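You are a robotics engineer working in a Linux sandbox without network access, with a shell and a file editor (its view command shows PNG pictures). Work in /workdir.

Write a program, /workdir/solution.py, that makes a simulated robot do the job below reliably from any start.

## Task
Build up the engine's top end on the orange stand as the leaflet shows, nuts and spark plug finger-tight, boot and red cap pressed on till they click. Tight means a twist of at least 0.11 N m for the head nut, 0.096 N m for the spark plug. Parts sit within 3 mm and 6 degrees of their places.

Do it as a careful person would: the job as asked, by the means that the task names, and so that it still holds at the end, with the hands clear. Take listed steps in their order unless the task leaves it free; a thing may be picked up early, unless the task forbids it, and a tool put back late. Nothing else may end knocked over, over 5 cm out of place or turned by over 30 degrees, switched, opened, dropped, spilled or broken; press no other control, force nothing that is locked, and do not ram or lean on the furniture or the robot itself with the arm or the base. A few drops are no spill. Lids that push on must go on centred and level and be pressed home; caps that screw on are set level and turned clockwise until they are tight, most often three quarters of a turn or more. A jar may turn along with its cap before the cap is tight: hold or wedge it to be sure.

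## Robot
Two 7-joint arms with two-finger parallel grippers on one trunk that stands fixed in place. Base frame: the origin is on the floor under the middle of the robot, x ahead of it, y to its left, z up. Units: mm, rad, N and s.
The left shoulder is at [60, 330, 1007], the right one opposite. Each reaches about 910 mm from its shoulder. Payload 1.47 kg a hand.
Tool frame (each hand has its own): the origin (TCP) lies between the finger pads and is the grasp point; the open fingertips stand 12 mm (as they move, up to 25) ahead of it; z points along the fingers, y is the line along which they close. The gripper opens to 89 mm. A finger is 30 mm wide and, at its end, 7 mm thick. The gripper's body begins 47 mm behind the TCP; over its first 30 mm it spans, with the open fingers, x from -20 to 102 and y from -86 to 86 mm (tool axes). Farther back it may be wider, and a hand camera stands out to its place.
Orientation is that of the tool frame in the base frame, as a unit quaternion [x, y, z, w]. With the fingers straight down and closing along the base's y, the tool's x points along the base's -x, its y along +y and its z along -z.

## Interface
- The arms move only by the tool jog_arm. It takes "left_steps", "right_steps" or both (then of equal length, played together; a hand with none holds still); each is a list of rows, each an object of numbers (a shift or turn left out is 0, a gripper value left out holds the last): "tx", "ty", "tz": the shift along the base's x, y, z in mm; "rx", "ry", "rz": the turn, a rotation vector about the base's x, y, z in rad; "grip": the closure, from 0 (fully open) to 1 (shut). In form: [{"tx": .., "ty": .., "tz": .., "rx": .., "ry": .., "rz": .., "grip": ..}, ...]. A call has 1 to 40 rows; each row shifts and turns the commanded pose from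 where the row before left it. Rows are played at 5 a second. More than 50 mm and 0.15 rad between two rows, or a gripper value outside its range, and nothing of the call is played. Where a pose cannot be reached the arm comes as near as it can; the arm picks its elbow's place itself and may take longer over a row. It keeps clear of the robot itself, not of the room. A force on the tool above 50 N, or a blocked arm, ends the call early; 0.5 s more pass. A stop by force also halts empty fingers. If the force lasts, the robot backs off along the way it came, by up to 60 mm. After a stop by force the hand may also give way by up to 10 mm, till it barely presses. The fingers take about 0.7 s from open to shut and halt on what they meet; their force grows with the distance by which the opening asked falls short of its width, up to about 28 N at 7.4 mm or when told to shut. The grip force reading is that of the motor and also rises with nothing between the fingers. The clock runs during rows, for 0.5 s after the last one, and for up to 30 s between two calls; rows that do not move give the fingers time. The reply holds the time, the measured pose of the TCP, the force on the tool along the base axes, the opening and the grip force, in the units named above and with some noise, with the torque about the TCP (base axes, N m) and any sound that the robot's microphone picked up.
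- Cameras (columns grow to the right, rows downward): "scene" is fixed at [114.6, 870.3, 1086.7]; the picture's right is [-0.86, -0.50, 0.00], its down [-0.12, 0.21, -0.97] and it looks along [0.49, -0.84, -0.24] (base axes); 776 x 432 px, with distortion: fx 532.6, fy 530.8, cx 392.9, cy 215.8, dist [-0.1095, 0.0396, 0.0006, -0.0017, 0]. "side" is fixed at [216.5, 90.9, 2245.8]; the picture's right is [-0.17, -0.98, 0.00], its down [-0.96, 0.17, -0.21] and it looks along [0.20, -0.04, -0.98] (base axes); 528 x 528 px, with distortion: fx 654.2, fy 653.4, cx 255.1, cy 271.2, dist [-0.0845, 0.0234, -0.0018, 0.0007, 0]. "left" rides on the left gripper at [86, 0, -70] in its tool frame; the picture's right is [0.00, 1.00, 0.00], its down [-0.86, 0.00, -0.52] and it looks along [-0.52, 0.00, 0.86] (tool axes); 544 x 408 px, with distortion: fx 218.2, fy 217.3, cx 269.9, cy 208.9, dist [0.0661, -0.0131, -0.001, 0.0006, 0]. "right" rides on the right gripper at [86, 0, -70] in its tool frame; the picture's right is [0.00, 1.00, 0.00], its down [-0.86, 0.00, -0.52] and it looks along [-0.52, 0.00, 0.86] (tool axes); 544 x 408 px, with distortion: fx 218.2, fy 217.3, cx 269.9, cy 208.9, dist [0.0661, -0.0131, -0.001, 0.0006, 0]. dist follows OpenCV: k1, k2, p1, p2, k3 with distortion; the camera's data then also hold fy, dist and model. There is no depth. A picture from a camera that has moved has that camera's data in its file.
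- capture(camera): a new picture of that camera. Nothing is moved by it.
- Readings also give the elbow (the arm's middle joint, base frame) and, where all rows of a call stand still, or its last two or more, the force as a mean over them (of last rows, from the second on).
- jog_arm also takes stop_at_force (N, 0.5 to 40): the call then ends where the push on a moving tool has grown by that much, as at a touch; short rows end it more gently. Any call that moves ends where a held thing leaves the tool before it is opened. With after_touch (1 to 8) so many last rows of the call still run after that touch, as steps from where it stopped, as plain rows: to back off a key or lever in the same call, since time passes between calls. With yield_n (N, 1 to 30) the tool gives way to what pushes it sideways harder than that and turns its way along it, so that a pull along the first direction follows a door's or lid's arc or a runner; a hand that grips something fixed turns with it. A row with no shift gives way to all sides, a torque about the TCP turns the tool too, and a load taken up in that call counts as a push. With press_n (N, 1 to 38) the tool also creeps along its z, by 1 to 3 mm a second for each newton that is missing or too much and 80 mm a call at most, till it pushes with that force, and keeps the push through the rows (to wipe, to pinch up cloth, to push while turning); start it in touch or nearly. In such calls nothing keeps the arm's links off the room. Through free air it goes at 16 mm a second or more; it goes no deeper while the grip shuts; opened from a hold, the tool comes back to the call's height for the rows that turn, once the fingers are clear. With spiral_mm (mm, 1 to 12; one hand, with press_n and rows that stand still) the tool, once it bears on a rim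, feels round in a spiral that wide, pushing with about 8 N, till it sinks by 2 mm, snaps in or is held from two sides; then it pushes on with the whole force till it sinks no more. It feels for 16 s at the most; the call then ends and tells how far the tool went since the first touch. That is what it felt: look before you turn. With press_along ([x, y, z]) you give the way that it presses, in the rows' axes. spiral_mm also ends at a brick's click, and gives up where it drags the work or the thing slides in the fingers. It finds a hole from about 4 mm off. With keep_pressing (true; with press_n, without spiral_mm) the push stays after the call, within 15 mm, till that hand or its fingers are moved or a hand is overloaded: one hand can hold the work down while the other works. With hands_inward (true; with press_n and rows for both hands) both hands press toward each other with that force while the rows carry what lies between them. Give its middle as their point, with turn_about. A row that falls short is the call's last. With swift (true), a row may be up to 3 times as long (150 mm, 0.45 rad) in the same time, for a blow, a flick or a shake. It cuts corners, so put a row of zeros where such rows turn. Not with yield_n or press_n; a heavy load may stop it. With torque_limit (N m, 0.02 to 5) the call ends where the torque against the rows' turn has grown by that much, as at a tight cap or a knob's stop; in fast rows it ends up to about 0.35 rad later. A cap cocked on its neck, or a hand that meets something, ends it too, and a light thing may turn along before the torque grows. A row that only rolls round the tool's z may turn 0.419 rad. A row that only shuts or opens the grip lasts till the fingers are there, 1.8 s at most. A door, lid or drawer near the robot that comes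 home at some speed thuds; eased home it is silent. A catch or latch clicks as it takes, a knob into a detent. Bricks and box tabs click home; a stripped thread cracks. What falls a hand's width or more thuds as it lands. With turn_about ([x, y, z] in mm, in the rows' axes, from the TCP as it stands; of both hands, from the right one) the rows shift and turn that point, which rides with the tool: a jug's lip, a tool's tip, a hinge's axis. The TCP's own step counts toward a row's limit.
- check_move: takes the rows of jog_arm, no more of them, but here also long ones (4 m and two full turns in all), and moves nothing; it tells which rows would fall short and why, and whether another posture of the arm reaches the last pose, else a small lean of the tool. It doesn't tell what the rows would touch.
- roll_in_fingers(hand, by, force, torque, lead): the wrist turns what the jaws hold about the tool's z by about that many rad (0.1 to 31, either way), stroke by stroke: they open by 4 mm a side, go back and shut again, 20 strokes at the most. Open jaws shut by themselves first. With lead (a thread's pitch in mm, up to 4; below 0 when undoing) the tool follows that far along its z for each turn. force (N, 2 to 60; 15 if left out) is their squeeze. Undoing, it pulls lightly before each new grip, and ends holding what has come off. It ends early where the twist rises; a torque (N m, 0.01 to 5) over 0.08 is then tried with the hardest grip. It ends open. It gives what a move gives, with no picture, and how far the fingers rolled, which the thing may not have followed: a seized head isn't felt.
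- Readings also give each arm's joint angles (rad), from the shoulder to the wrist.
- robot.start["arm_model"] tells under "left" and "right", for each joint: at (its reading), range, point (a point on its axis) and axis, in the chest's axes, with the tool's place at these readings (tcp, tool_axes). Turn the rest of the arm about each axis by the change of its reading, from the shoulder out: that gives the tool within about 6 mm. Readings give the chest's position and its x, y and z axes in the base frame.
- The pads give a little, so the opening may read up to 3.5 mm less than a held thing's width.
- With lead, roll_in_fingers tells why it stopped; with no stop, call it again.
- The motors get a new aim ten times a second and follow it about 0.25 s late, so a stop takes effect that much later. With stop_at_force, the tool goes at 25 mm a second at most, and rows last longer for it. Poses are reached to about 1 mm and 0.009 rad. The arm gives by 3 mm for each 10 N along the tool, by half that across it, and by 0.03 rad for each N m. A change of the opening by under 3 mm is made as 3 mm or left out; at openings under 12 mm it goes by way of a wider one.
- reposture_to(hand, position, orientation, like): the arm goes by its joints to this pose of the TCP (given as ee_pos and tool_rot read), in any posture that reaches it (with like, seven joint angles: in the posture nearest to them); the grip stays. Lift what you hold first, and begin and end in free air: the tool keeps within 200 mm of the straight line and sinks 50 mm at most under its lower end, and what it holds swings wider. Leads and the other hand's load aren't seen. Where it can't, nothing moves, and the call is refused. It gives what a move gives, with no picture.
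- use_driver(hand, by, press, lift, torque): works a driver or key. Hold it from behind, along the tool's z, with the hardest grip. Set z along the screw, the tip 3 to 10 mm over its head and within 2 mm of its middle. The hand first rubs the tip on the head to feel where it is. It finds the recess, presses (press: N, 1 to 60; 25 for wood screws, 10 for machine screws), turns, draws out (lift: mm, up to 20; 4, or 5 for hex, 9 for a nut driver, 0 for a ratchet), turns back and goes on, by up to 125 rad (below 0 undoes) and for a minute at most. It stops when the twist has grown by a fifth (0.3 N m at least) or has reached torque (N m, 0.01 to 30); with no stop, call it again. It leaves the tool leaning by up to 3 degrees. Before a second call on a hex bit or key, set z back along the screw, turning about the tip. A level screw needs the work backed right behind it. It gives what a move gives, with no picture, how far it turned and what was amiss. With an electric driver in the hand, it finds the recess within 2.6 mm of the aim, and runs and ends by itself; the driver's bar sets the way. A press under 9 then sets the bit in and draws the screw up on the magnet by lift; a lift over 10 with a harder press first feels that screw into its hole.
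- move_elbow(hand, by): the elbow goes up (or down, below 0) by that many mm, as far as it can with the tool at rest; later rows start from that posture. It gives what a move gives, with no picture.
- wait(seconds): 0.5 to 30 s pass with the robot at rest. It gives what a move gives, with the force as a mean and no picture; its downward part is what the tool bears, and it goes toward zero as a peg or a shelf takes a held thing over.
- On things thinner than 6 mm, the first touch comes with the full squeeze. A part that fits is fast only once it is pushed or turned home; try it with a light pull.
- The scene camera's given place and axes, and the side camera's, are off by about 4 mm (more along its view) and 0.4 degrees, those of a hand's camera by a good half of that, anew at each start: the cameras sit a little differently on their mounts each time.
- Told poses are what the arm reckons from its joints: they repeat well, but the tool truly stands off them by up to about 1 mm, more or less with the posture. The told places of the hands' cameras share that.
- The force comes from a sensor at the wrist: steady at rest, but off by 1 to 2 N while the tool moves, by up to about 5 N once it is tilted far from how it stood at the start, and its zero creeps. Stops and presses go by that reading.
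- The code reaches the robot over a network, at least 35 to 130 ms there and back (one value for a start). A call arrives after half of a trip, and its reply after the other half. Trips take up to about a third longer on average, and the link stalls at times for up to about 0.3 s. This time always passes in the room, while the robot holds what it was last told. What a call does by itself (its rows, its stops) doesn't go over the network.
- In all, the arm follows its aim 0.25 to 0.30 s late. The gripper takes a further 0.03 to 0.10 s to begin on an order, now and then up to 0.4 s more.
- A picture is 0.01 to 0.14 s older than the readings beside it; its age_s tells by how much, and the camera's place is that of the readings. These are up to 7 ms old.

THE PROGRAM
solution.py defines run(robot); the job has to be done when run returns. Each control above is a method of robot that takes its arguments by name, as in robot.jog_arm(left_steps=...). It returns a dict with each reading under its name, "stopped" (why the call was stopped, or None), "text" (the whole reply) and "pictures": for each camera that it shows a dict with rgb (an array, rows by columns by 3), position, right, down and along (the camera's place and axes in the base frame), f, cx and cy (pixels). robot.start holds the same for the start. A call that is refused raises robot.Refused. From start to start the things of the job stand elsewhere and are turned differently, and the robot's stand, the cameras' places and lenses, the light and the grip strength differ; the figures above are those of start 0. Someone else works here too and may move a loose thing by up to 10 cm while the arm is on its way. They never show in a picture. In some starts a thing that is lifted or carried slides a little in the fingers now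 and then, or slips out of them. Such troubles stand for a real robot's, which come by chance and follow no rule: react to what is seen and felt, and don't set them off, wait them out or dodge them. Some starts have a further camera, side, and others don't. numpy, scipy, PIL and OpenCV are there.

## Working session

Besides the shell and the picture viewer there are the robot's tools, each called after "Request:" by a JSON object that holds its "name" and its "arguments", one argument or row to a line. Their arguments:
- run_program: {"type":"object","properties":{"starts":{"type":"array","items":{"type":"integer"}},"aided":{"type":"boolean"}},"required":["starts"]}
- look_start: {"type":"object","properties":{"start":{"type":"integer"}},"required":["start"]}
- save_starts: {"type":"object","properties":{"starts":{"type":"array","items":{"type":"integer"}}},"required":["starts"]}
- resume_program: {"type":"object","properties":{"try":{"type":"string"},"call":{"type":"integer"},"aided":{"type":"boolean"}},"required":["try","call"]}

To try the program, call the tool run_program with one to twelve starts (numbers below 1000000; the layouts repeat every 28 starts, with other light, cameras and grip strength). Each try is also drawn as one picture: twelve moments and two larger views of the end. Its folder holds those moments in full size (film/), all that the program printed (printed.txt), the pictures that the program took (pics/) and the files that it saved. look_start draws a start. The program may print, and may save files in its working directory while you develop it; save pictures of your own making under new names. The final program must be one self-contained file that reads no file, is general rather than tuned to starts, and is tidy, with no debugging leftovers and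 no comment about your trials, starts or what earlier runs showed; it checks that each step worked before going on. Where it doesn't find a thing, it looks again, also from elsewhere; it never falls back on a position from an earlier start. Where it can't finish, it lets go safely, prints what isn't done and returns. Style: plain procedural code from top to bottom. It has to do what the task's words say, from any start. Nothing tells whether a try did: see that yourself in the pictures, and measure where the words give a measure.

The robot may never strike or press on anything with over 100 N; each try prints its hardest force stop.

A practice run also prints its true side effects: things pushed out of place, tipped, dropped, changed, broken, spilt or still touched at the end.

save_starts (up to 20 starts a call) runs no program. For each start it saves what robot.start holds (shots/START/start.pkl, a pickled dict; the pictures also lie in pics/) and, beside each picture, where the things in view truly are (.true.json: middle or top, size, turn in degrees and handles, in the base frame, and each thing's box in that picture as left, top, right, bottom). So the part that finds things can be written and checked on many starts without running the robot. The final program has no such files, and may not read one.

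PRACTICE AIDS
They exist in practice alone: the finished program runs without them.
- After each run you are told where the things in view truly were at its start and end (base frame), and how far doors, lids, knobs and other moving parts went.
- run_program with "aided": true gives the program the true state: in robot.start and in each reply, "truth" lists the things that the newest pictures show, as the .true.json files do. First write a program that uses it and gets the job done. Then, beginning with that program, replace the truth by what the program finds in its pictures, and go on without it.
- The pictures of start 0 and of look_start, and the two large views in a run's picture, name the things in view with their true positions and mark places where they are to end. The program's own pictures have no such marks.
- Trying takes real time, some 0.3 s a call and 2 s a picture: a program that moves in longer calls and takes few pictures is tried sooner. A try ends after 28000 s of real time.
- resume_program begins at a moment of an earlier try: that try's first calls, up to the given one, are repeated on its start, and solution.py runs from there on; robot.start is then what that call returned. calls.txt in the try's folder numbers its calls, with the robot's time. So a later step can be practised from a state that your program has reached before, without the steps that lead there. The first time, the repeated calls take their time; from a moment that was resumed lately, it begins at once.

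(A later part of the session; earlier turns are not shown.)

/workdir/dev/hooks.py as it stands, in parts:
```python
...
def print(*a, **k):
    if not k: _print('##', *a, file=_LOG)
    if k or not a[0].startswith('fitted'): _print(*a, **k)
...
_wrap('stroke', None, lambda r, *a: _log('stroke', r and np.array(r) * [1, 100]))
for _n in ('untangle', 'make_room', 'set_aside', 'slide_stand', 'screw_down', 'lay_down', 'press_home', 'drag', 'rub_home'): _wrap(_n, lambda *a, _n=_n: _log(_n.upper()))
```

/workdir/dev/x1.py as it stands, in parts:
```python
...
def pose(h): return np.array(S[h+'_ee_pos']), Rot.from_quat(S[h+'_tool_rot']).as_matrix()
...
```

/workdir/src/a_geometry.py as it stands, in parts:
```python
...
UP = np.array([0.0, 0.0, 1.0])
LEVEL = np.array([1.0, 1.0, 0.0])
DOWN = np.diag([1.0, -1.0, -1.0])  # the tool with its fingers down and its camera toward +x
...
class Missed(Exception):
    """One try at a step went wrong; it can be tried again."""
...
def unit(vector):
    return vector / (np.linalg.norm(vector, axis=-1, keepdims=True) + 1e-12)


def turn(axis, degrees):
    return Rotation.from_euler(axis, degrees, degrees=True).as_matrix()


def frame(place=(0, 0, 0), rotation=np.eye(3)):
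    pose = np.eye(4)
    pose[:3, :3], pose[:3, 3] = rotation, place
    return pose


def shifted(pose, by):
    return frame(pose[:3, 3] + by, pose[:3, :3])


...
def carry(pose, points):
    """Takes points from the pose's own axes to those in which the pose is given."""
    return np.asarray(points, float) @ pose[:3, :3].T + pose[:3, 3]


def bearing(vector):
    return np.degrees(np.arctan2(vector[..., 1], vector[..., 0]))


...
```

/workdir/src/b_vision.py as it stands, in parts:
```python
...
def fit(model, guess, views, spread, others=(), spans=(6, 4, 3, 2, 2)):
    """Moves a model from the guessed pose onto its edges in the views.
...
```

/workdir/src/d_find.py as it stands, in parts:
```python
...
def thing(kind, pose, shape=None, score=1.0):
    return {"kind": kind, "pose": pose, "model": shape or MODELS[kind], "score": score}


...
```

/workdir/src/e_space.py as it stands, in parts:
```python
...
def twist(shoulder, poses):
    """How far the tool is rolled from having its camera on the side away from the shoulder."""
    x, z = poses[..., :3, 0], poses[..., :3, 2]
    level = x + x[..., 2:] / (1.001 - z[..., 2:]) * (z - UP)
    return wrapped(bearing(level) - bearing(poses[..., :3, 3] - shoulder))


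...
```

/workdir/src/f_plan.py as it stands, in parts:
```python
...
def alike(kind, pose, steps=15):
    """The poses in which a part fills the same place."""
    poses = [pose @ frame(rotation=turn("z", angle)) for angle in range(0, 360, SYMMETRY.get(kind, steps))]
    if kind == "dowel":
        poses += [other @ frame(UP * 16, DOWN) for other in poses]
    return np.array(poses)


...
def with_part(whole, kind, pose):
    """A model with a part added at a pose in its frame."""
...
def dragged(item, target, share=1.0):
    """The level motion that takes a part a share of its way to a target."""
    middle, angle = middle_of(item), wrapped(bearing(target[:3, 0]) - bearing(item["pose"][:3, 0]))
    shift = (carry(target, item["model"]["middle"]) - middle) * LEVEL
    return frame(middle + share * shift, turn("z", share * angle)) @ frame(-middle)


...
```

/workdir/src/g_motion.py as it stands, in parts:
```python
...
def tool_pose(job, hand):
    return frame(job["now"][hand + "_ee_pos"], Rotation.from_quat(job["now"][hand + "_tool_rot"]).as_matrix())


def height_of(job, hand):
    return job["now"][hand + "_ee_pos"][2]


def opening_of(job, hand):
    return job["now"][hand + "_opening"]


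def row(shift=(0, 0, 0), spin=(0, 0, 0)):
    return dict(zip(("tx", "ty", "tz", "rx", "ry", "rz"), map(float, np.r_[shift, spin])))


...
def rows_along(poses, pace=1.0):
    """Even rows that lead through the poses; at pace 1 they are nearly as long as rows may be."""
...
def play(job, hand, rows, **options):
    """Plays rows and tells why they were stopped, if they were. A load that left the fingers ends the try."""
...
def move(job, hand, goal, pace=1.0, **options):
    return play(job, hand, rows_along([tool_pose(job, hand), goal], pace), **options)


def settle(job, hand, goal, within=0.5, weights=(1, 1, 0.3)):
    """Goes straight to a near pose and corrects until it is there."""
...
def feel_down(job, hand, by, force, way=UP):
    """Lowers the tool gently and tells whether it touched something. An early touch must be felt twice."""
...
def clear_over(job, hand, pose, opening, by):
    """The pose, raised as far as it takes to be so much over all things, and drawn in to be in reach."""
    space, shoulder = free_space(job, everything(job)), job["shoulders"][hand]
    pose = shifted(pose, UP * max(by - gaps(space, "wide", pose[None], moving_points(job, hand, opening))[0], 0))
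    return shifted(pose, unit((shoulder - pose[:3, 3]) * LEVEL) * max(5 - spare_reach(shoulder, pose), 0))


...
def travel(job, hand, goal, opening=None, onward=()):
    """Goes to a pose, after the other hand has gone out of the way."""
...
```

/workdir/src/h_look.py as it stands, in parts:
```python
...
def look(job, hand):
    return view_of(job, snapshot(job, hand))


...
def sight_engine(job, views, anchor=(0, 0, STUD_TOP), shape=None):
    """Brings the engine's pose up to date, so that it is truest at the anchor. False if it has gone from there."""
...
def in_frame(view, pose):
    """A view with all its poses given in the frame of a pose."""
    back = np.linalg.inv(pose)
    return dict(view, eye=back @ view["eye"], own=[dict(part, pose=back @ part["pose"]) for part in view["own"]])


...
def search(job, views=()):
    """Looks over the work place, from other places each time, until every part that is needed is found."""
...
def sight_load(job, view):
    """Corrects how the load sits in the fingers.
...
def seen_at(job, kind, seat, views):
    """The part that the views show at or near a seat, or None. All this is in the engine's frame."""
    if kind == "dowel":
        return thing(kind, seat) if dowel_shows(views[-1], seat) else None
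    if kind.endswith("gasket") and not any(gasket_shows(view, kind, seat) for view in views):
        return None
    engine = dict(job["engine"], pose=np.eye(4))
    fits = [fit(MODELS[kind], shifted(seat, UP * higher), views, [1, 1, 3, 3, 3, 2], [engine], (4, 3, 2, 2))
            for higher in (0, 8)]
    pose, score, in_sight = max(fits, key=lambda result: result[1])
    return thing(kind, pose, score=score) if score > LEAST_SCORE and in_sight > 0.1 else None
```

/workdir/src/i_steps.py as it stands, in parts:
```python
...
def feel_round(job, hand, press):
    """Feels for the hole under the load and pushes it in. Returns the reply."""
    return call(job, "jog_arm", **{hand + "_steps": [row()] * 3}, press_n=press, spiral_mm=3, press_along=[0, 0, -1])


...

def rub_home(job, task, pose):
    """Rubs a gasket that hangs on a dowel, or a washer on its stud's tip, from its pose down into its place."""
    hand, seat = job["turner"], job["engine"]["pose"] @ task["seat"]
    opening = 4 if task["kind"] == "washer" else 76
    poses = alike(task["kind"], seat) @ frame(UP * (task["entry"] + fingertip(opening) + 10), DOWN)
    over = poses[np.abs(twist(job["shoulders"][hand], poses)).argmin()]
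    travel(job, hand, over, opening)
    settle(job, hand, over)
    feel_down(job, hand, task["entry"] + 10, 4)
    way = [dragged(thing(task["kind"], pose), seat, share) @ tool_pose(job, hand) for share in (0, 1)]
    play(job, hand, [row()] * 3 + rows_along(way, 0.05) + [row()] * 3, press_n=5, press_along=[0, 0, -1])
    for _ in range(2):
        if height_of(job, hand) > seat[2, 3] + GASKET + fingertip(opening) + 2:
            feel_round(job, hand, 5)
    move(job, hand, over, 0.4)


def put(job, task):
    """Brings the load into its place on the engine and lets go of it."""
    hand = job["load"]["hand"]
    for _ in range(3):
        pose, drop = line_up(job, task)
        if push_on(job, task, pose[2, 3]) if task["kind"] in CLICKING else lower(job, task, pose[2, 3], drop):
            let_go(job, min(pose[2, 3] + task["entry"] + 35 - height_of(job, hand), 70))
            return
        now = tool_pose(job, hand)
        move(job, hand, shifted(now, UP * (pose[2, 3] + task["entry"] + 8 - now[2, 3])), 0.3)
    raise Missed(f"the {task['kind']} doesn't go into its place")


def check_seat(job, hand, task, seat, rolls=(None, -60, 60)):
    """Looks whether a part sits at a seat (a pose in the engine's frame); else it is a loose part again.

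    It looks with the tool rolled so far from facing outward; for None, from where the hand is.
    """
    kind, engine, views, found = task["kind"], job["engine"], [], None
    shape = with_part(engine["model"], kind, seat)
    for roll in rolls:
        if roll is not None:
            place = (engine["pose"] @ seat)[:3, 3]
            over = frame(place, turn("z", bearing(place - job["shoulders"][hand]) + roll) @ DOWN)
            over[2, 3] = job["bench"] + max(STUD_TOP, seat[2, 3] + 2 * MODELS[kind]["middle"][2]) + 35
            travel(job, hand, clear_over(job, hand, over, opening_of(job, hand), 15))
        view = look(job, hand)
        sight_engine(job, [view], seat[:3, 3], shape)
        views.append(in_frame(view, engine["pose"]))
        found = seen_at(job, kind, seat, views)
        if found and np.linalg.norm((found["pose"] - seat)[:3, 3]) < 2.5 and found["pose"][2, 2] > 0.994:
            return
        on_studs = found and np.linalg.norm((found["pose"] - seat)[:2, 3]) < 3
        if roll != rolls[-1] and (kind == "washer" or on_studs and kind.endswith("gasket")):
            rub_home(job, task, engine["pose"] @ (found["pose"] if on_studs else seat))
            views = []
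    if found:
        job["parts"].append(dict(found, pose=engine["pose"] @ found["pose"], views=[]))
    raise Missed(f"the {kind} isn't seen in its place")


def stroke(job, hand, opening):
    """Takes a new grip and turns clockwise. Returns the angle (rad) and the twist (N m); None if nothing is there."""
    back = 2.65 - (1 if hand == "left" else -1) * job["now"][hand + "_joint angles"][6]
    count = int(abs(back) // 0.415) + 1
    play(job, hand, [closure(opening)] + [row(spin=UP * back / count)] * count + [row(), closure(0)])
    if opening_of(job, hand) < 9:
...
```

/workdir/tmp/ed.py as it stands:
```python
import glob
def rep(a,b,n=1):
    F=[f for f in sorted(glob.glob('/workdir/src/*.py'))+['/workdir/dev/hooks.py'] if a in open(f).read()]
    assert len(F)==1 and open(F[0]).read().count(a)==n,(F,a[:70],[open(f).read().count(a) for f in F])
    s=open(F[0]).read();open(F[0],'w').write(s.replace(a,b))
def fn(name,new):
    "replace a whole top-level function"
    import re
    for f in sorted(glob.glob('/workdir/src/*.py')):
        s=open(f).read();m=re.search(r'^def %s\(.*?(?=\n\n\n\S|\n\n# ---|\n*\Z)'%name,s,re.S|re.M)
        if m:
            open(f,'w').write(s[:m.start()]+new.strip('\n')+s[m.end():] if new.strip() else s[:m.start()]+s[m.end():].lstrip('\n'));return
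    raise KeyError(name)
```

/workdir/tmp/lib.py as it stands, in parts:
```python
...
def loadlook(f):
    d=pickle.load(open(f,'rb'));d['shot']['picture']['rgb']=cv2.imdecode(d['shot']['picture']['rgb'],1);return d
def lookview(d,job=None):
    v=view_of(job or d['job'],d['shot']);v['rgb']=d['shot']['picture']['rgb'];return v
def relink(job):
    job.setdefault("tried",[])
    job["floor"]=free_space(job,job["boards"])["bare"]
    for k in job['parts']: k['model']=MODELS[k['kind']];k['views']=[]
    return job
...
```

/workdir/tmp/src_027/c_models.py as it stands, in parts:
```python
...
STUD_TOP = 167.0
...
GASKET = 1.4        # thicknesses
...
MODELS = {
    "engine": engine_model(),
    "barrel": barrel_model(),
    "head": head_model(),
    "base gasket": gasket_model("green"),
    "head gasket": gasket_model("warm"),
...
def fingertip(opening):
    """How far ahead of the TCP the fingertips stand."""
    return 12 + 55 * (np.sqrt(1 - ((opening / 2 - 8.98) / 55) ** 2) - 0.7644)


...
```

View /workdir/tmp/a.png

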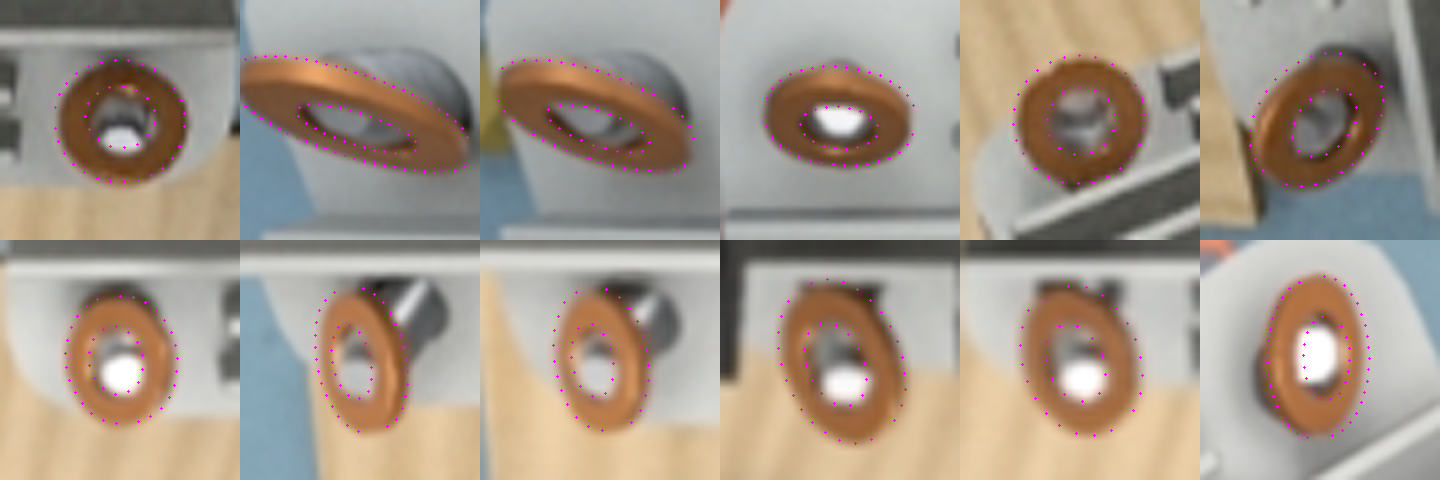

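```bash
cd /workdir/tmp; cat > e27.py <<'E'
from ed import *
fn('rub_home','''
def rub_home(job, task, pose):
    """Rubs a gasket that hangs on a dowel from its pose down into its place, under the fingertips."""
    hand, seat = job["turner"], job["engine"]["pose"] @ task["seat"]
    poses = alike(task["kind"], seat) @ frame(UP * (task["entry"] + fingertip(76) + 10), DOWN)
    over = poses[np.abs(twist(job["shoulders"][hand], poses)).argmin()]
    travel(job, hand, over, 76)
    settle(job, hand, over)
    feel_down(job, hand, task["entry"] + 10, 4)
    way = [dragged(thing(task["kind"], pose), seat, share) @ tool_pose(job, hand) for share in (0, 1)]
    play(job, hand, [row()] * 3 + rows_along(way, 0.05) + [row()] * 3, press_n=5, press_along=[0, 0, -1])
    for _ in range(2):
        if height_of(job, hand) > seat[2, 3] + GASKET + fingertip(76) + 2:
            feel_round(job, hand, task["press"])
    move(job, hand, over, 0.4)


def unhook(job, task, pose):
    """Strokes over a washer that hangs aslant on its stud's tip, from its low side on, so that it tips and falls."""
    hand, way = job["turner"], -unit(pose[:3, 2] * LEVEL)
    start = carry(job["engine"]["pose"] @ task["seat"], UP * (task["entry"] + fingertip(4) + 1.2)) - 15 * way
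    poses = np.array([frame(start, turn("z", bearing(way) + angle) @ DOWN) for angle in (-90, 90)])
    start = poses[np.abs(twist(job["shoulders"][hand], poses)).argmin()]
    travel(job, hand, shifted(start, 15 * UP), 4)
    settle(job, hand, start, 0.6, (0.5, 0.5, 1))
    play(job, hand, [row(1.5 * way)] * 12, stop_at_force=8)
    play(job, hand, [row(8 * UP)] * 2)
''')
fn('check_seat','''
def check_seat(job, hand, task, seat, rolls=(None, -60, 60)):
    """Looks whether a part sits at a seat (a pose in the engine's frame); else it is a loose part again.

    It looks with the tool rolled so far from facing outward; for None, from where the hand is.
    A gasket or a washer that hangs over its seat is helped down.
    """
    kind, engine, views, found = task["kind"], job["engine"], [], None
    shape, rolls = with_part(engine["model"], kind, seat), list(rolls) * (2 if kind == "washer" else 1)
    while rolls:
        roll = rolls.pop(0)
        if roll is not None:
            place = (engine["pose"] @ seat)[:3, 3]
            over = frame(place, turn("z", bearing(place - job["shoulders"][hand]) + roll) @ DOWN)
            over[2, 3] = job["bench"] + max(STUD_TOP, seat[2, 3] + 2 * MODELS[kind]["middle"][2]) + 35
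            travel(job, hand, clear_over(job, hand, over, opening_of(job, hand), 15))
        view = look(job, hand)
        sight_engine(job, [view], seat[:3, 3], shape)
        views.append(in_frame(view, engine["pose"]))
        found = seen_at(job, kind, seat, views)
        if found and np.linalg.norm((found["pose"] - seat)[:3, 3]) < 2.5 and found["pose"][2, 2] > 0.994:
            return
        hangs = found and rolls and np.linalg.norm((found["pose"] - seat)[:2, 3]) < 3
        if hangs and kind.endswith("gasket"):
            rub_home(job, task, engine["pose"] @ found["pose"])
            views = []
        elif hangs and kind == "washer" and found["pose"][2, 2] < 0.9 and len(views) > 1:
            unhook(job, task, engine["pose"] @ found["pose"])
            views = []
    if found:
        job["parts"].append(dict(found, pose=engine["pose"] @ found["pose"], views=[]))
    raise Missed(f"the {kind} isn't seen in its place")
''')
rep('''    fits = [fit(MODELS[kind], shifted(seat, UP * higher), views, [1, 1, 3, 3, 3, 2], [engine], (4, 3, 2, 2))
            for higher in (0, 8)]
''','''    options = [(shifted(seat, UP * higher), [1, 1, 3, 3, 3, 2]) for higher in (0, 8)]
    if kind == "washer":  # it may hang aslant on its stud's tip
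        options[1:] = [(seat @ frame(UP * 12, turn("z", angle) @ turn("y", 50)), [1, 1, 1, 8, 8, 8])
                       for angle in range(0, 360, 30)]
    fits = [fit(MODELS[kind], guess, views, spread, [engine], (4, 3, 2, 2)) for guess, spread in options]
''')
rep("'drag', 'rub_home')","'drag', 'rub_home', 'unhook')")
E
python e27.py; cat > h2.py <<'E'
from lib import *
for run in sorted(glob.glob('/workdir/runs/0[23]*_start*')):
    if int(run.split('/')[-1][:3]) not in (24,27,33): continue
    L=open(run+'/log.txt').read().split('\n');k=None;out=[]
    for l in L:
        if l.strip().startswith('look '): k=int(l.split()[1])
        if l.strip().startswith('seen washer'):
            d=loadlook(run+'/look%03d.pkl'%k);job=d['job'];t=job['to do'][0]
            v=lookview(d);relink(job);sight_engine(job,[v],t['seat'][:3,3],with_part(job['engine']['model'],'washer',t['seat']))
            f=seen_at(job,'washer',t['seat'],[in_frame(v,job['engine']['pose'])])
            out.append('%d:None'%k if not f else '%d:%.2f/%.1f/t%.0f'%(k,f['score'],np.linalg.norm((f['pose']-t['seat'])[:3,3]),np.degrees(np.arccos(f['pose'][2,2]))))
    print(run[-12:],out,flush=True)
E
OMP_NUM_THREADS=1 python h2.py
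```

```text
/024_start51 []
/024_start55 ['85:0.90/1.6/t0', '89:0.84/1.1/t1', '93:0.89/1.9/t1', '107:0.79/1.5/t1']
/024_start57 ['61:0.64/1.1/t0', '65:0.89/2.1/t1', '69:0.84/1.6/t1', '73:0.36/12.1/t53', '74:None', '75:0.27/11.9/t51', '89:0.78/1.5/t1']
/024_start59 ['54:0.87/1.5/t1', '58:0.89/0.9/t0', '62:0.92/0.6/t1', '66:0.96/1.1/t0']
/024_start61 ['58:0.82/1.3/t1', '63:0.81/0.7/t1', '67:0.86/0.9/t1', '72:0.89/0.7/t0']
/024_start66 []
/024_start67 ['71:0.82/1.6/t1', '75:0.84/1.0/t0', '79:0.88/1.1/t1', '83:0.90/1.6/t0']
/024_start82 ['67:0.91/1.6/t0', '71:0.91/1.1/t0', '75:0.92/1.1/t0', '79:0.84/0.8/t1']
027_start112 ['66:0.83/0.7/t1', '70:0.88/1.1/t0', '74:0.82/0.3/t1', '78:0.89/1.2/t0']
027_start113 ['57:0.88/0.9/t0', '61:0.92/1.4/t1', '65:0.80/1.0/t0', '69:0.91/1.0/t0']
027_start114 ['53:0.90/0.9/t1', '57:0.84/0.8/t0', '61:0.94/0.9/t0', '65:0.68/11.6/t50']
027_start115 ['53:0.87/0.8/t0', '57:0.89/2.3/t0', '67:0.79/1.8/t1', '73:0.91/1.6/t0']
027_start116 ['52:0.84/0.6/t1', '56:0.82/2.0/t1', '60:0.88/0.8/t0', '64:0.84/1.5/t1']
027_start117 []
027_start118 ['57:0.86/1.3/t1', '62:0.79/1.8/t1', '66:0.90/1.0/t1', '70:0.80/0.6/t0']
027_start119 ['54:0.89/1.0/t0', '58:0.86/1.6/t0', '65:0.88/1.0/t0']
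027_start120 ['51:0.86/0.9/t0', '56:0.83/1.1/t1', '60:0.90/1.0/t1', '64:0.72/1.8/t0']
027_start121 ['54:0.84/1.1/t0', '58:0.86/1.3/t0', '62:0.82/1.1/t1', '66:0.81/1.3/t1']
027_start122 ['57:0.76/1.1/t0', '61:0.86/1.2/t1', '69:0.81/0.8/t2']
027_start123 []
033_start124 ['59:0.79/0.6/t1', '63:0.88/1.2/t1', '67:0.91/0.3/t1', '71:0.84/1.2/t1']
033_start125 ['54:0.62/1.6/t0', '58:0.86/0.4/t1', '62:0.88/1.5/t1', '66:0.88/1.5/t1']
033_start126 []
033_start127 ['53:0.78/1.1/t1', '57:0.83/11.5/t56', '61:0.82/0.9/t0', '65:0.90/1.3/t1']
033_start128 ['52:0.77/0.9/t0', '56:0.72/0.7/t0', '60:0.82/0.9/t0', '64:0.84/0.6/t1']
033_start129 ['54:0.85/0.8/t1', '58:0.88/0.8/t0', '62:0.91/1.0/t1', '66:0.91/0.6/t1']
033_start130 ['63:0.80/1.0/t0', '67:0.92/1.2/t1', '71:0.86/0.9/t1', '75:0.85/1.0/t1']
033_start131 ['91:0.88/11.8/t50', '98:0.76/0.6/t0', '102:0.90/1.7/t1', '106:0.85/1.5/t1']
033_start132 ['66:0.83/1.1/t1', '70:0.77/1.0/t1', '74:0.62/1.1/t1', '78:0.82/1.3/t1']
033_start133 ['85:0.79/0.7/t1', '89:0.90/0.7/t1', '95:0.80/1.1/t0', '109:0.85/1.7/t1']
033_start134 ['57:0.83/0.5/t1', '61:0.84/1.0/t0', '65:0.93/0.3/t1', '69:0.87/0.8/t1']
033_start135 ['69:0.83/1.4/t1', '73:0.84/0.8/t1', '81:0.89/0.9/t1', '85:0.92/0.6/t1']
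```

```bash
cd /workdir/tmp; cat > h3.py <<'E'
from lib import *
import re
R=[]
for run in sorted(glob.glob('/workdir/runs/0[23]*_start*')):
    if int(run.split('/')[-1][:3]) not in (23,24,27,33): continue
    L=open(run+'/log.txt').read().split('\n');k=None;kind=None
    for i,l in enumerate(L):
        s=l.strip()
        if s.startswith('STEP'): kind=s.split()[2]
        if s.startswith('look '): k=int(l.split()[1])
        if kind=='washer' and s.startswith('lower to'):
            d=loadlook(run+'/look%03d.pkl'%k);job=d['job'];t=job['to do'][0];relink(job);job['load']['model']=MODELS['washer']
            v=lookview(d);sight_load(job,v);sight_engine(job,[v],t['seat'][:3,3]+UP*t['entry'])
            tool=tool_pose(job,job['load']['hand']);off=(tool@job['load']['pose'])[:3,3]-tool[:3,3]
            j=i+1
            while not L[j+1].strip().startswith('lowered'): j+=1
            num=lambda x: np.array(re.search(r'\[([^\]]*)\]',x).group(1).split(),float)
            seat=(job['engine']['pose']@t['seat'])[:3,3]
            e0=num(L[i-1])+off-seat if L[i-1].strip()[0]=='.' else np.zeros(3);e=num(L[j])+off-seat
            nxt=[x for x in L[j:j+14] if 'seen washer' in x]
            print(run[-12:],k,e0.round(1),e.round(1),'%.1f'%np.linalg.norm(e[:2]),'F' if 'FORCE' in L[j] else ' ',re.search(r'ln\d+',L[j]).group(0),nxt[0].strip()[12:70] if nxt else '');R.append(e)
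print(np.std(R,0),np.mean(R,0))
E
OMP_NUM_THREADS=1 python h3.py
```

```text
/023_start31 62 [-0.3  0.4 20.5] [-0.5  0.1 13. ] 0.5   ln0 ['0.80/0.66', '0.45/0.90'] [0.5 1.1 0.6] az0.0 tilt0.8 T[6
/023_start31 66 [ 0.2  0.  20.1] [ 0.3 -0.3 13.1] 0.4   ln8 ['0.92/0.81', '0.35/0.92'] [0.4 0.5 0.1] az-0.0 tilt0.2 T[
/023_start31 70 [ 0.2 -0.9 20.5] [ 0.3 -0.8 12.4] 0.8   ln0 ['0.83/0.62', '0.39/0.90'] [ 0.5 -0.   0.5] az-0.1 tilt0.9
/023_start31 76 [ 0.3 -0.5 20.3] [ 0.4 -0.2 13.2] 0.4   ln1 ['0.89/0.82', '0.70/0.89'] [ 0.8 -0.1  1.6] az-0.0 tilt0.5
/023_start38 50 [ 0.2  0.  19.5] [ 0.3  0.3 14. ] 0.4   ln0 ['0.64/0.65', '0.39/0.90'] [0.4 0.7 0.9] az0.1 tilt0.4 T[6
/023_start50 78 [-0.3  0.5 20. ] [-0.1  0.3 13.4] 0.3   ln1 ['0.84/0.63', '0.39/0.91'] [ 0.5  1.  -0.3] az-0.0 tilt0.4
/023_start50 82 [ 0.3  0.4 19.3] [ 0.3  0.2 13.9] 0.3   ln1 ['0.91/0.76', '0.46/0.87'] [0.4 0.1 0.4] az-0.1 tilt0.4 T[
/023_start50 86 [-0.3 -0.3 20.2] [-0.1 -1.1 13.3] 1.1   ln7 ['0.91/0.82', '0.71/0.90'] [-0.6  0.4  1.3] az-0.0 tilt0.6
/023_start50 106 [ 0.2 -0.3 20. ] [ 0.2 -0.4 11.7] 0.4   ln0 ['0.80/0.66', '0.50/0.88'] [-0.6  0.1  0.5] az0.1 tilt0.2 
/023_start53 66 [-0.3  0.1 20.7] [-0.3  0.6 12.5] 0.7   ln1 ['0.84/0.65', '0.53/0.90'] [ 0.6  0.3 -0.3] az0.1 tilt0.3 
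/023_start53 70 [-0.3 -0.3 21.2] [ 0.1  0.3 12.1] 0.3 F ln0 ['0.91/0.81', '0.52/0.89'] [ 0.6 -0.5  1.5] az0.0 tilt0.3 
/023_start53 74 [ 0.1 -0.  20.8] [ 0.   0.5 13.1] 0.5   ln8 ['0.88/0.76', '0.57/0.88'] [ 0.3  1.  -0.6] az0.1 tilt0.4 
/023_start53 78 [ 0.3  0.  20.4] [-0.1 -0.1 13.5] 0.1   ln8 ['0.86/0.87', '0.82/0.89'] [0.9 0.1 1.7] az0.0 tilt0.4 T[6
/024_start55 84 [ 0.1  0.2 20.3] [ 0.6  0.2 14.8] 0.6   ln15 ['0.90/0.68', '0.45/0.89'] [-0.1  0.8 -1.4] az-0.1 tilt0.3
/024_start55 88 [-0.1 -0.3 20.7] [ 0.  -0.5 12.9] 0.5   ln1 ['0.84/0.81', '0.20/0.92'] [0.3 0.7 0.7] az0.0 tilt0.7 T[6
/024_start55 92 [ 0.7 -0.  20. ] [ 0.5 -1.4 12.2] 1.5 F ln8 ['0.89/0.81', '0.72/0.87'] [-0.8  0.3  1.7] az0.1 tilt0.5 
/024_start55 106 [-0.  -0.1 20. ] [ 0.2  0.1 12.9] 0.2   ln15 ['0.79/0.89', '0.71/0.90'] [-0.8  0.9  1. ] az0.1 tilt0.6 
/024_start57 60 [ 0.5  0.2 20.5] [ 0.8 -0.8 13. ] 1.1   ln0 ['0.64/0.68', '0.54/0.88'] [ 0.5 -0.6  0.7] az-0.0 tilt0.5
/024_start57 64 [ 0.4 -0.1 19.5] [-0.1 -0.1 13.5] 0.1 F ln15 ['0.89/0.87', '0.83/0.90'] [ 0.8 -1.   1.6] az-0.1 tilt0.7
/024_start57 68 [-0.1 -0.1 19.6] [-0.1 -0.1 14.7] 0.2   ln8 ['0.82/0.76', '0.59/0.90'] [ 0.4 -1.   1.2] az0.0 tilt0.5 
/024_start57 72 [-0.2 -0.1 21.2] [ 0.5 -0.1 13.6] 0.5 F ln8 ['0.16/0.81', '0.14/0.92'] None T[676.  79. 894.] y-94 t0
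/024_start57 88 [ 0.3 -0.5 20.1] [-0.1 -0.8 11.5] 0.8 F ln0 ['0.78/0.65', '0.39/0.88'] [-0.4 -0.4 -1.4] az0.1 tilt0.6 
/024_start59 53 [-0.6 -0.5 19.7] [-0.5 -0.2 12.6] 0.5   ln7 ['0.87/0.68', '0.49/0.89'] [0.7 1.  0.9] az-0.0 tilt0.8 T[
/024_start59 57 [ 0.4  0.  19.5] [ 0.1 -0.5 14.4] 0.5   ln7 ['0.89/0.81', '0.57/0.89'] [ 0.6 -0.4  0.6] az0.0 tilt0.4 
/024_start59 61 [ 0.7 -0.  20.1] [ 0.4 -0.5 13.5] 0.7   ln1 ['0.92/0.62', '0.39/0.90'] [ 0.5 -0.1 -0.3] az-0.0 tilt0.5
/024_start59 65 [0. 0. 0.] [-0.1  0.6 12.1] 0.6 F ln30 ['0.96/0.92', '0.87/0.97'] [ 0.9 -0.  -0.6] az-0.1 tilt0.3
/024_start61 57 [ 0.2 -0.3 19.1] [ 0.4 -0.2 13.6] 0.5   ln15 ['0.81/0.76', '0.45/0.90'] [ 0.4 -0.5 -1.2] az0.1 tilt1.1 
/024_start61 62 [ 0.3  0.1 19.6] [ 0.6  0.2 14.1] 0.7   ln7 ['0.80/0.61', '0.31/0.89'] [-0.3 -0.4 -0.3] az0.1 tilt0.5 
/024_start61 66 [-0.3  0.1 20.3] [-0.3  0.1 13.4] 0.3   ln15 ['0.87/0.89', '0.64/0.89'] [-0.7 -0.3  0.4] az0.0 tilt0.7 
/024_start61 71 [ 0.8 -0.2 20.4] [-0.  -0.7 13. ] 0.7   ln23 ['0.89/0.89', '0.77/0.89'] [-0.4 -0.3 -0.4] az0.0 tilt0.5 
/024_start67 70 [-0.4 -0.7 20.4] [-0.2 -0.5 13.2] 0.5   ln0 ['0.82/0.62', '0.42/0.90'] [ 0.5  0.7 -1.4] az-0.0 tilt1.0
/024_start67 74 [-0.3 -0.  19.7] [-0.2 -0.6 13. ] 0.6   ln0 ['0.84/0.78', '0.27/0.92'] [0.3 0.5 0.8] az-0.0 tilt0.2 T[
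/024_start67 78 [ 0.1  1.1 21.1] [ 0.4  0.9 13.6] 1.0   ln15 ['0.88/0.89', '0.77/0.89'] [ 1.  -0.   0.7] az0.1 tilt0.5 
/024_start67 82 [-0.6  0.4 19.9] [-0.3  0.3 13.4] 0.5   ln15 ['0.91/0.70', '0.54/0.89'] [-0.3  0.5 -1.4] az-0.0 tilt0.3
/024_start82 66 [ 0.3  0.5 20.3] [ 0.6  0.6 13.3] 0.8 F ln7 ['0.91/0.83', '0.74/0.89'] [-0.8  0.1  1.4] az0.1 tilt0.1 
/024_start82 70 [-0.4 -0.2 20.1] [ 0.   0.4 13.8] 0.4   ln7 ['0.91/0.73', '0.51/0.89'] [-0.6 -0.2  0.9] az-0.0 tilt0.4
/024_start82 74 [-0.1  0.4 20.2] [-0.1  0.4 13.6] 0.4   ln22 ['0.93/0.89', '0.85/0.92'] [-0.9 -0.1  0.6] az0.0 tilt0.2 
/024_start82 78 [ 0.2  0.4 19.9] [ 0.7 -0.  15.2] 0.7   ln14 ['0.84/0.84', '0.68/0.89'] [-0.7 -0.   0.3] az-0.0 tilt0.6
027_start112 65 [-0.5  0.1 20.1] [-0.5  0.3 12.7] 0.6   ln0 ['0.83/0.76', '0.26/0.92'] [ 0.1 -0.6  0.4] az-0.0 tilt0.7
027_start112 69 [-0.2  0.6 20.5] [ 0.4  0.2 13.4] 0.5   ln1 ['0.88/0.77', '0.27/0.90'] [ 0.3 -0.9  0.6] az-0.1 tilt0.2
027_start112 73 [ 0.2 -0.2 19.8] [-0.6  0.5 13. ] 0.8   ln0 ['0.82/0.82', '0.25/0.92'] [ 0.2 -0.2  0.1] az0.0 tilt0.6
027_start112 77 [ 0.8  0.1 20.2] [ 0.5 -0.2 13.8] 0.6   ln1 ['0.90/0.76', '0.38/0.87'] [0.4 0.1 1.1] az0.0 tilt0.1
027_start113 56 [ 0.4 -0.  20.3] [ 0.5  0.2 12.3] 0.5   ln0 ['0.89/0.65', '0.20/0.93'] [ 0.4 -0.7 -0.4] az-0.1 tilt0.5
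027_start113 60 [-0.5  0.5 20.2] [-0.3  0.5 12.7] 0.6   ln15 ['0.92/0.68', '0.42/0.92'] [-0.1 -0.1 -1.4] az-0.1 tilt0.6
027_start113 64 [-0.3  0.1 19.7] [-0.1  0.3 12.5] 0.4   ln14 ['0.81/0.81', '0.59/0.89'] [ 0.4 -0.9  0.2] az0.0 tilt0.3
027_start113 68 [-0.1 -0.2 19.5] [ 0.7 -0.5 14. ] 0.8   ln8 ['0.91/0.81', '0.36/0.89'] [ 0.3  0.6 -0.8] az-0.0 tilt0.1
027_start114 52 [ 0.4  0.3 20.8] [-0.  -0.2 13.1] 0.2   ln0 ['0.89/0.76', '0.24/0.89'] [-0.1  0.4 -0.8] az-0.0 tilt0.4
027_start114 56 [ 0.2 -0.1 18.9] [ 0.4  0.  14.2] 0.4   ln0 ['0.85/0.66', '0.46/0.88'] [-0.6  0.1 -0.6] az0.0 tilt0.1
027_start114 60 [ 0.3 -0.5 19.3] [-0.  -0.8 12.8] 0.8   ln7 ['0.94/0.79', '0.61/0.89'] [-0.5  0.3  0.6] az-0.0 tilt0.3
027_start114 64 [-0.2  0.1 20.2] [-0.4  0.5 14.6] 0.7 F ln15 ['0.29/0.71', '0.26/0.90'] [ 0.2 -0.4 -0. ] az-0.0 tilt0.2
027_start115 52 [ 1.2  0.  20.5] [ 0.3 -0.3 10.8] 0.4 F ln1 ['0.86/0.66', '0.28/0.93'] [0.7 0.1 0.3] az-0.0 tilt0.5
027_start115 56 [ 0.5  0.  19.4] [ 0.7  0.  13. ] 0.7   ln7 ['0.89/0.84', '0.73/0.89'] [ 0.9 -0.6  2. ] az0.0 tilt0.5
027_start115 66 [ 0.4 -0.6 20.5] [ 0.7  0.1 14. ] 0.7   ln1 ['0.80/0.71', '0.60/0.90'] [ 0.9 -0.5  1.4] az0.0 tilt0.7
027_start115 72 [ 0.2 -0.5 21. ] [-0.2 -0.1 11.5] 0.3   ln30 ['0.92/0.95', '0.88/1.00'] [1.4 0.1 0.7] az0.1 tilt0.4
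027_start116 51 [ 0.3  0.3 20.6] [ 0.3 -0.1 13.8] 0.4   ln1 ['0.83/0.65', '0.26/0.93'] [ 0.4  0.3 -0.4] az0.1 tilt0.6
027_start116 55 [-0.2 -0.2 19.9] [ 0.1 -0.1 13.4] 0.1   ln1 ['0.83/0.78', '0.52/0.89'] [0.9 0.4 1.8] az0.0 tilt0.9
027_start116 59 [ 0.3  0.3 19.7] [ 0.5  0.4 12.7] 0.6   ln7 ['0.87/0.65', '0.35/0.92'] [ 0.6 -0.4  0.4] az0.0 tilt0.3
027_start116 63 [ 0.4  0.1 19.4] [ 0.9  0.5 12.2] 1.0   ln0 ['0.84/0.78', '0.43/0.89'] [0.5 0.5 1.4] az-0.2 tilt0.6
027_start118 56 [ 0.   0.5 20.2] [-0.6  0.8 12.9] 1.0   ln0 ['0.85/0.78', '0.33/0.92'] [-0.1 -0.6  1. ] az-0.0 tilt0.5
027_start118 61 [-0.1 -0.4 20.7] [-0.3 -0.1 15.1] 0.3 F ln1 ['0.79/0.57', '0.33/0.91'] [-0.2 -0.  -1.8] az0.1 tilt0.7
027_start118 65 [-0.8 -0.2 20.4] [-0.5 -0.3 13.7] 0.5   ln0 ['0.90/0.78', '0.22/0.89'] [-0.2 -0.9 -0.4] az0.0 tilt1.1
027_start118 69 [ 0.6  0.7 20.6] [ 0.   0.3 12.4] 0.3   ln7 ['0.81/0.59', '0.41/0.97'] [-0.1  0.  -0.6] az-0.1 tilt0.1
027_start119 53 [-0.5  0.2 19.6] [-0.5 -0.1 13.9] 0.5   ln0 ['0.89/0.78', '0.22/0.89'] [-0.1  0.8 -0.5] az-0.0 tilt0.3
027_start119 57 [-0.9 -0.3 20.3] [-0.5  0.6 14.1] 0.7   ln1 ['0.87/0.81', '0.59/0.89'] [ 0.7 -0.3  1.4] az-0.0 tilt0.5
027_start119 64 [-0.2  0.4 19.3] [-0.4  0.5 12.5] 0.6   ln22 ['0.87/0.86', '0.80/0.89'] [-0.7  0.7 -0.1] az0.0 tilt0.3
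027_start120 50 [ 0.1  0.  19.3] [-0.1 -0.2 14.8] 0.2   ln1 ['0.86/0.78', '0.39/0.89'] [-0.5 -0.2  0.8] az-0.0 tilt0.2
027_start120 55 [ 0.3 -0.1 19.6] [ 0.2  0.2 13.8] 0.3   ln0 ['0.82/0.65', '0.40/0.90'] [-0.4  0.4 -0.9] az-0.1 tilt0.8
027_start120 59 [-0.2  0.5 20.4] [-0.2  0.4 12.7] 0.5   ln0 ['0.90/0.62', '0.36/0.90'] [ 0.5 -0.3 -0.8] az-0.0 tilt0.6
027_start120 63 [-0.1 -0.7 20.4] [-0.3 -0.1 12.7] 0.3 F ln0 ['0.74/0.72', '0.65/0.90'] [-0.7  0.7  1.7] az0.0 tilt0.3
027_start121 53 [-0.1  0.4 19.4] [ 0.2  0.4 13.2] 0.5   ln0 ['0.84/0.81', '0.34/0.87'] [-0.3  1.  -0.2] az-0.0 tilt0.2
027_start121 57 [-0.3  0.6 20. ] [-0.1  0.4 15.3] 0.4   ln1 ['0.86/0.82', '0.37/0.90'] [ 0.6 -0.5  1. ] az0.0 tilt0.3
027_start121 61 [ 0.1 -0.5 20.1] [ 0.2 -0.5 12.9] 0.5   ln1 ['0.81/0.62', '0.38/0.90'] [ 0.6 -0.1 -0.9] az-0.0 tilt1.3
027_start121 65 [-0.5 -0.1 20.1] [-0.3 -0.  13.5] 0.3   ln0 ['0.81/0.65', '0.38/0.88'] [-0.5 -0.6 -1.1] az0.1 tilt1.0
027_start122 56 [-0.1 -0.5 20.2] [-0.1 -1.  12.6] 1.0   ln1 ['0.76/0.65', '0.18/0.93'] [ 0.3  1.  -0.2] az0.1 tilt0.1
027_start122 60 [ 0.1 -0.3 19.9] [-0.5  0.5 13.5] 0.7   ln15 ['0.86/0.73', '0.57/0.89'] [-0.4  0.4 -1. ] az0.1 tilt1.0
027_start122 68 [ 0.5 -0.2 20. ] [ 0.4 -0.4 12.3] 0.5   ln23 ['0.81/0.37', '0.36/0.78'] [ 0.2  0.2 -0.8] az-0.1 tilt1.8
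033_start124 58 [ 0.4 -0.3 20.4] [ 0.4 -0.4 13.5] 0.5   ln0 ['0.79/0.66', '0.37/0.93'] [-0.2 -0.4 -0.3] az-0.0 tilt0.9
033_start124 62 [-0.5 -0.8 20.9] [-0.4 -0.7 13.5] 0.8   ln0 ['0.88/0.78', '0.45/0.89'] [ 0.6 -0.3  1.1] az-0.0 tilt0.5
033_start124 66 [-0.2 -0.3 19.8] [-0.1 -0.7 13.1] 0.7   ln7 ['0.91/0.81', '0.30/0.89'] [-0.   0.1 -0.3] az-0.0 tilt1.2
033_start124 70 [ 0.   0.  20.4] [ 0.1  0.1 13.7] 0.2   ln0 ['0.84/0.65', '0.60/0.90'] [0.9 0.3 0.7] az0.0 tilt0.8
033_start125 53 [ 0.2  0.3 20.1] [ 0.4  0.2 13.1] 0.4   ln0 ['0.62/0.72', '0.52/0.90'] [-0.6 -0.6  1.4] az0.0 tilt0.4
033_start125 57 [-0.1  0.4 20.3] [-0.2  0.4 13.2] 0.4   ln1 ['0.86/0.78', '0.31/0.89'] [ 0.3 -0.1  0.3] az-0.0 tilt0.9
033_start125 61 [ 0.4 -0.1 19.7] [ 0.3 -0.1 13.3] 0.3   ln0 ['0.88/0.57', '0.37/0.88'] [ 0.2  0.2 -1.5] az-0.1 tilt0.8
033_start125 65 [ 0.4  0.5 20.2] [ 0.3  0.3 14.9] 0.4   ln0 ['0.88/0.57', '0.40/0.90'] [ 0.4  0.  -1.4] az-0.1 tilt0.9
033_start127 52 [-0.4  0.1 20.5] [-0.3  0.5 12.9] 0.6   ln0 ['0.78/0.68', '0.59/0.90'] [-0.7 -0.4  0.6] az0.1 tilt0.8
033_start127 56 [-0.1 -0.4 20.6] [-0.3 -0.5 13.9] 0.6   ln0 ['0.14/0.66', '0.93/0.95'] [-0.7  0.1  8.6] az0.0 tilt0.8
033_start127 60 [-0.4  0.3 19.7] [ 0.8 -0.6 13.4] 1.0   ln1 ['0.82/0.63', '0.28/0.91'] [ 0.2 -0.7 -0.6] az0.1 tilt0.2
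033_start127 64 [ 0.2  0.6 20.1] [ 0.5  0.1 12.7] 0.5   ln0 ['0.90/0.61', '0.36/0.91'] [ 0.5 -0.  -1.2] az0.1 tilt0.8
033_start128 51 [ 0.2  0.1 19.8] [ 0.5  0.3 13.7] 0.6   ln0 ['0.77/0.65', '0.37/0.90'] [-0.5 -0.4 -0.6] az0.1 tilt0.5
033_start128 55 [ 0.5 -0.2 20.2] [-0.2  0.9 13.6] 0.9   ln0 ['0.72/0.62', '0.41/0.88'] [-0.5 -0.  -0.5] az0.2 tilt0.5
033_start128 59 [-0.  -0.5 20.3] [-0.1 -0.7 13. ] 0.7   ln0 ['0.82/0.72', '0.58/0.88'] [0.8 0.2 0.4] az0.1 tilt0.1
033_start128 63 [-0.1  0.1 19.9] [ 0.6 -0.3 12.9] 0.7   ln0 ['0.84/0.65', '0.53/0.88'] [0.5 0.1 0.4] az-0.1 tilt0.6
033_start129 53 [ 0.2 -0.  20.4] [ 0.1 -0.5 12.1] 0.5   ln0 ['0.85/0.62', '0.30/0.93'] [-0.4 -0.1 -0.6] az-0.1 tilt0.8
033_start129 57 [-0.2 -0.3 20.3] [ 0.5 -0.4 14.4] 0.6   ln15 ['0.88/0.89', '0.80/0.89'] [-0.8 -0.   0.3] az-0.0 tilt0.2
033_start129 61 [ 0.6  0.1 20.5] [ 0.8  0.1 13.2] 0.8   ln1 ['0.91/0.62', '0.32/0.93'] [-0.5 -0.  -0.9] az-0.0 tilt0.5
033_start129 65 [ 0.2 -0.1 19.7] [ 0.3  0.2 13.1] 0.3   ln8 ['0.91/0.78', '0.51/0.89'] [-0.4 -0.5  0. ] az-0.0 tilt0.6
033_start130 62 [-0.2  0.2 19.6] [-0.3  0.3 13.7] 0.5   ln7 ['0.80/0.69', '0.64/0.89'] [-0.7 -0.   0.7] az0.0 tilt0.5
033_start130 66 [-0.2 -0.5 19.2] [ 0.  -0.5 14.2] 0.5   ln7 ['0.92/0.82', '0.61/0.89'] [0.6 0.5 0.9] az0.0 tilt0.7
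033_start130 70 [-0.   0.  19.7] [-0.6 -0.2 12.2] 0.6   ln15 ['0.86/0.86', '0.62/0.87'] [ 0.7  0.5 -0.4] az-0.0 tilt0.8
033_start130 74 [-0.6 -0.2 21.1] [-0.3 -0.4 12.3] 0.5   ln0 ['0.85/0.62', '0.43/0.90'] [ 0.7  0.7 -0.3] az0.1 tilt0.9
033_start131 90 [ 0.2 -0.4 20.4] [ 0.7 -0.2 14.2] 0.7 F ln0 ['0.16/0.65', '0.46/0.95'] [-0.4 -0.   8.6] az0.1 tilt0.3
033_start131 97 [-0.1 -0.1 20.1] [-0.4 -0.1 13.4] 0.5   ln0 ['0.76/0.65', '0.29/0.93'] [-0.3 -0.5  0.1] az0.1 tilt0.3
033_start131 101 [-0.2  0.2 19.5] [-0.2  0.2 13.9] 0.3   ln8 ['0.90/0.81', '0.74/0.87'] [-0.4  0.5  1.6] az0.0 tilt0.7
033_start131 105 [-0.2 -0.1 20.5] [-0.5  0.3 13.9] 0.6   ln15 ['0.85/0.86', '0.70/0.89'] [1.  0.7 0.8] az-0.0 tilt0.6
033_start132 65 [ 0.1 -0.1 19.7] [ 0.  -0.3 14.4] 0.3   ln0 ['0.83/0.61', '0.39/0.88'] [-0.5 -0.7 -0.6] az0.1 tilt1.0
033_start132 69 [-0.2  0.  19.7] [ 0.2 -0.1 13.3] 0.2   ln0 ['0.77/0.66', '0.35/0.90'] [-0.5 -0.6 -0.7] az0.1 tilt1.0
033_start132 73 [ 0.3  0.5 20.5] [ 0.3  0.7 13.9] 0.8   ln8 ['0.62/0.56', '0.53/0.90'] [ 0.5 -0.6  0.8] az0.2 tilt1.3
033_start132 77 [ 0.7  0.1 20. ] [ 1.   0.2 14.5] 1.0   ln15 ['0.82/0.87', '0.72/0.92'] [ 0.9 -0.5  0.9] az0.1 tilt0.9
033_start133 84 [-0.3  0.1 20.3] [-0.1  0.9 12.8] 0.9   ln0 ['0.79/0.65', '0.45/0.90'] [-0.6 -0.2 -0.3] az0.0 tilt0.7
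033_start133 88 [-0.3 -0.1 20.7] [ 0.1 -0.3 12.9] 0.3   ln1 ['0.90/0.76', '0.34/0.92'] [ 0.5 -0.1  0.4] az-0.0 tilt0.7
033_start133 94 [ 0.2 -0.4 20.1] [ 0.2 -0.1 14.1] 0.2   ln0 ['0.80/0.63', '0.52/0.90'] [ 0.5 -0.2 -1. ] az0.1 tilt0.5
033_start133 108 [ 0.2  0.3 20.1] [-0.2  0.2 14.5] 0.3   ln22 ['0.85/0.74', '0.15/0.90'] [-0.9 -0.8  1.2] az0.0 tilt1.1
033_start134 56 [ 0.3 -0.7 20. ] [ 0.2 -0.8 11. ] 0.8   ln0 ['0.83/0.65', '0.39/0.88'] [-0.3 -0.4  0. ] az0.2 tilt0.5
033_start134 60 [ 0.1 -0.4 20.1] [-0.  -0.5 13.6] 0.5   ln0 ['0.84/0.65', '0.39/0.90'] [-0.3  0.8 -0.5] az-0.0 tilt0.2
033_start134 64 [-0.2 -0.1 19.4] [-0.  -0.2 13.3] 0.2   ln7 ['0.93/0.81', '0.44/0.89'] [-0.2  0.2  0.2] az-0.0 tilt1.1
033_start134 68 [ 0.4 -0.6 20.7] [ 0.1 -0.7 13.5] 0.7   ln17 ['0.87/0.89', '0.85/0.89'] [-0.3 -0.2  0.6] az-0.0 tilt0.9
033_start135 68 [-0.   0.4 19.3] [ 0.4  1.  14.9] 1.1   ln1 ['0.83/0.71', '0.71/0.90'] [-1.  -0.7  0.7] az0.0 tilt1.3
033_start135 72 [-0.4  0.4 20.9] [-0.5  0.3 13.4] 0.6   ln15 ['0.84/0.81', '0.60/0.89'] [-0.7 -0.1 -0.4] az-0.1 tilt1.0
033_start135 80 [ 0.   0.  20.4] [ 0.  -0.2 12. ] 0.2   ln1 ['0.89/0.83', '0.45/0.90'] [-0.1 -0.8  0.4] az-0.0 tilt0.7
033_start135 84 [-0.1  0.2 20.2] [ 0.2 -0.2 14. ] 0.3   ln0 ['0.92/0.68', '0.47/0.88'] [0.6 0.1 0.2] az-0.0 tilt0.5
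[0.37 0.46 0.84] [ 0.08 -0.03 13.31]
```

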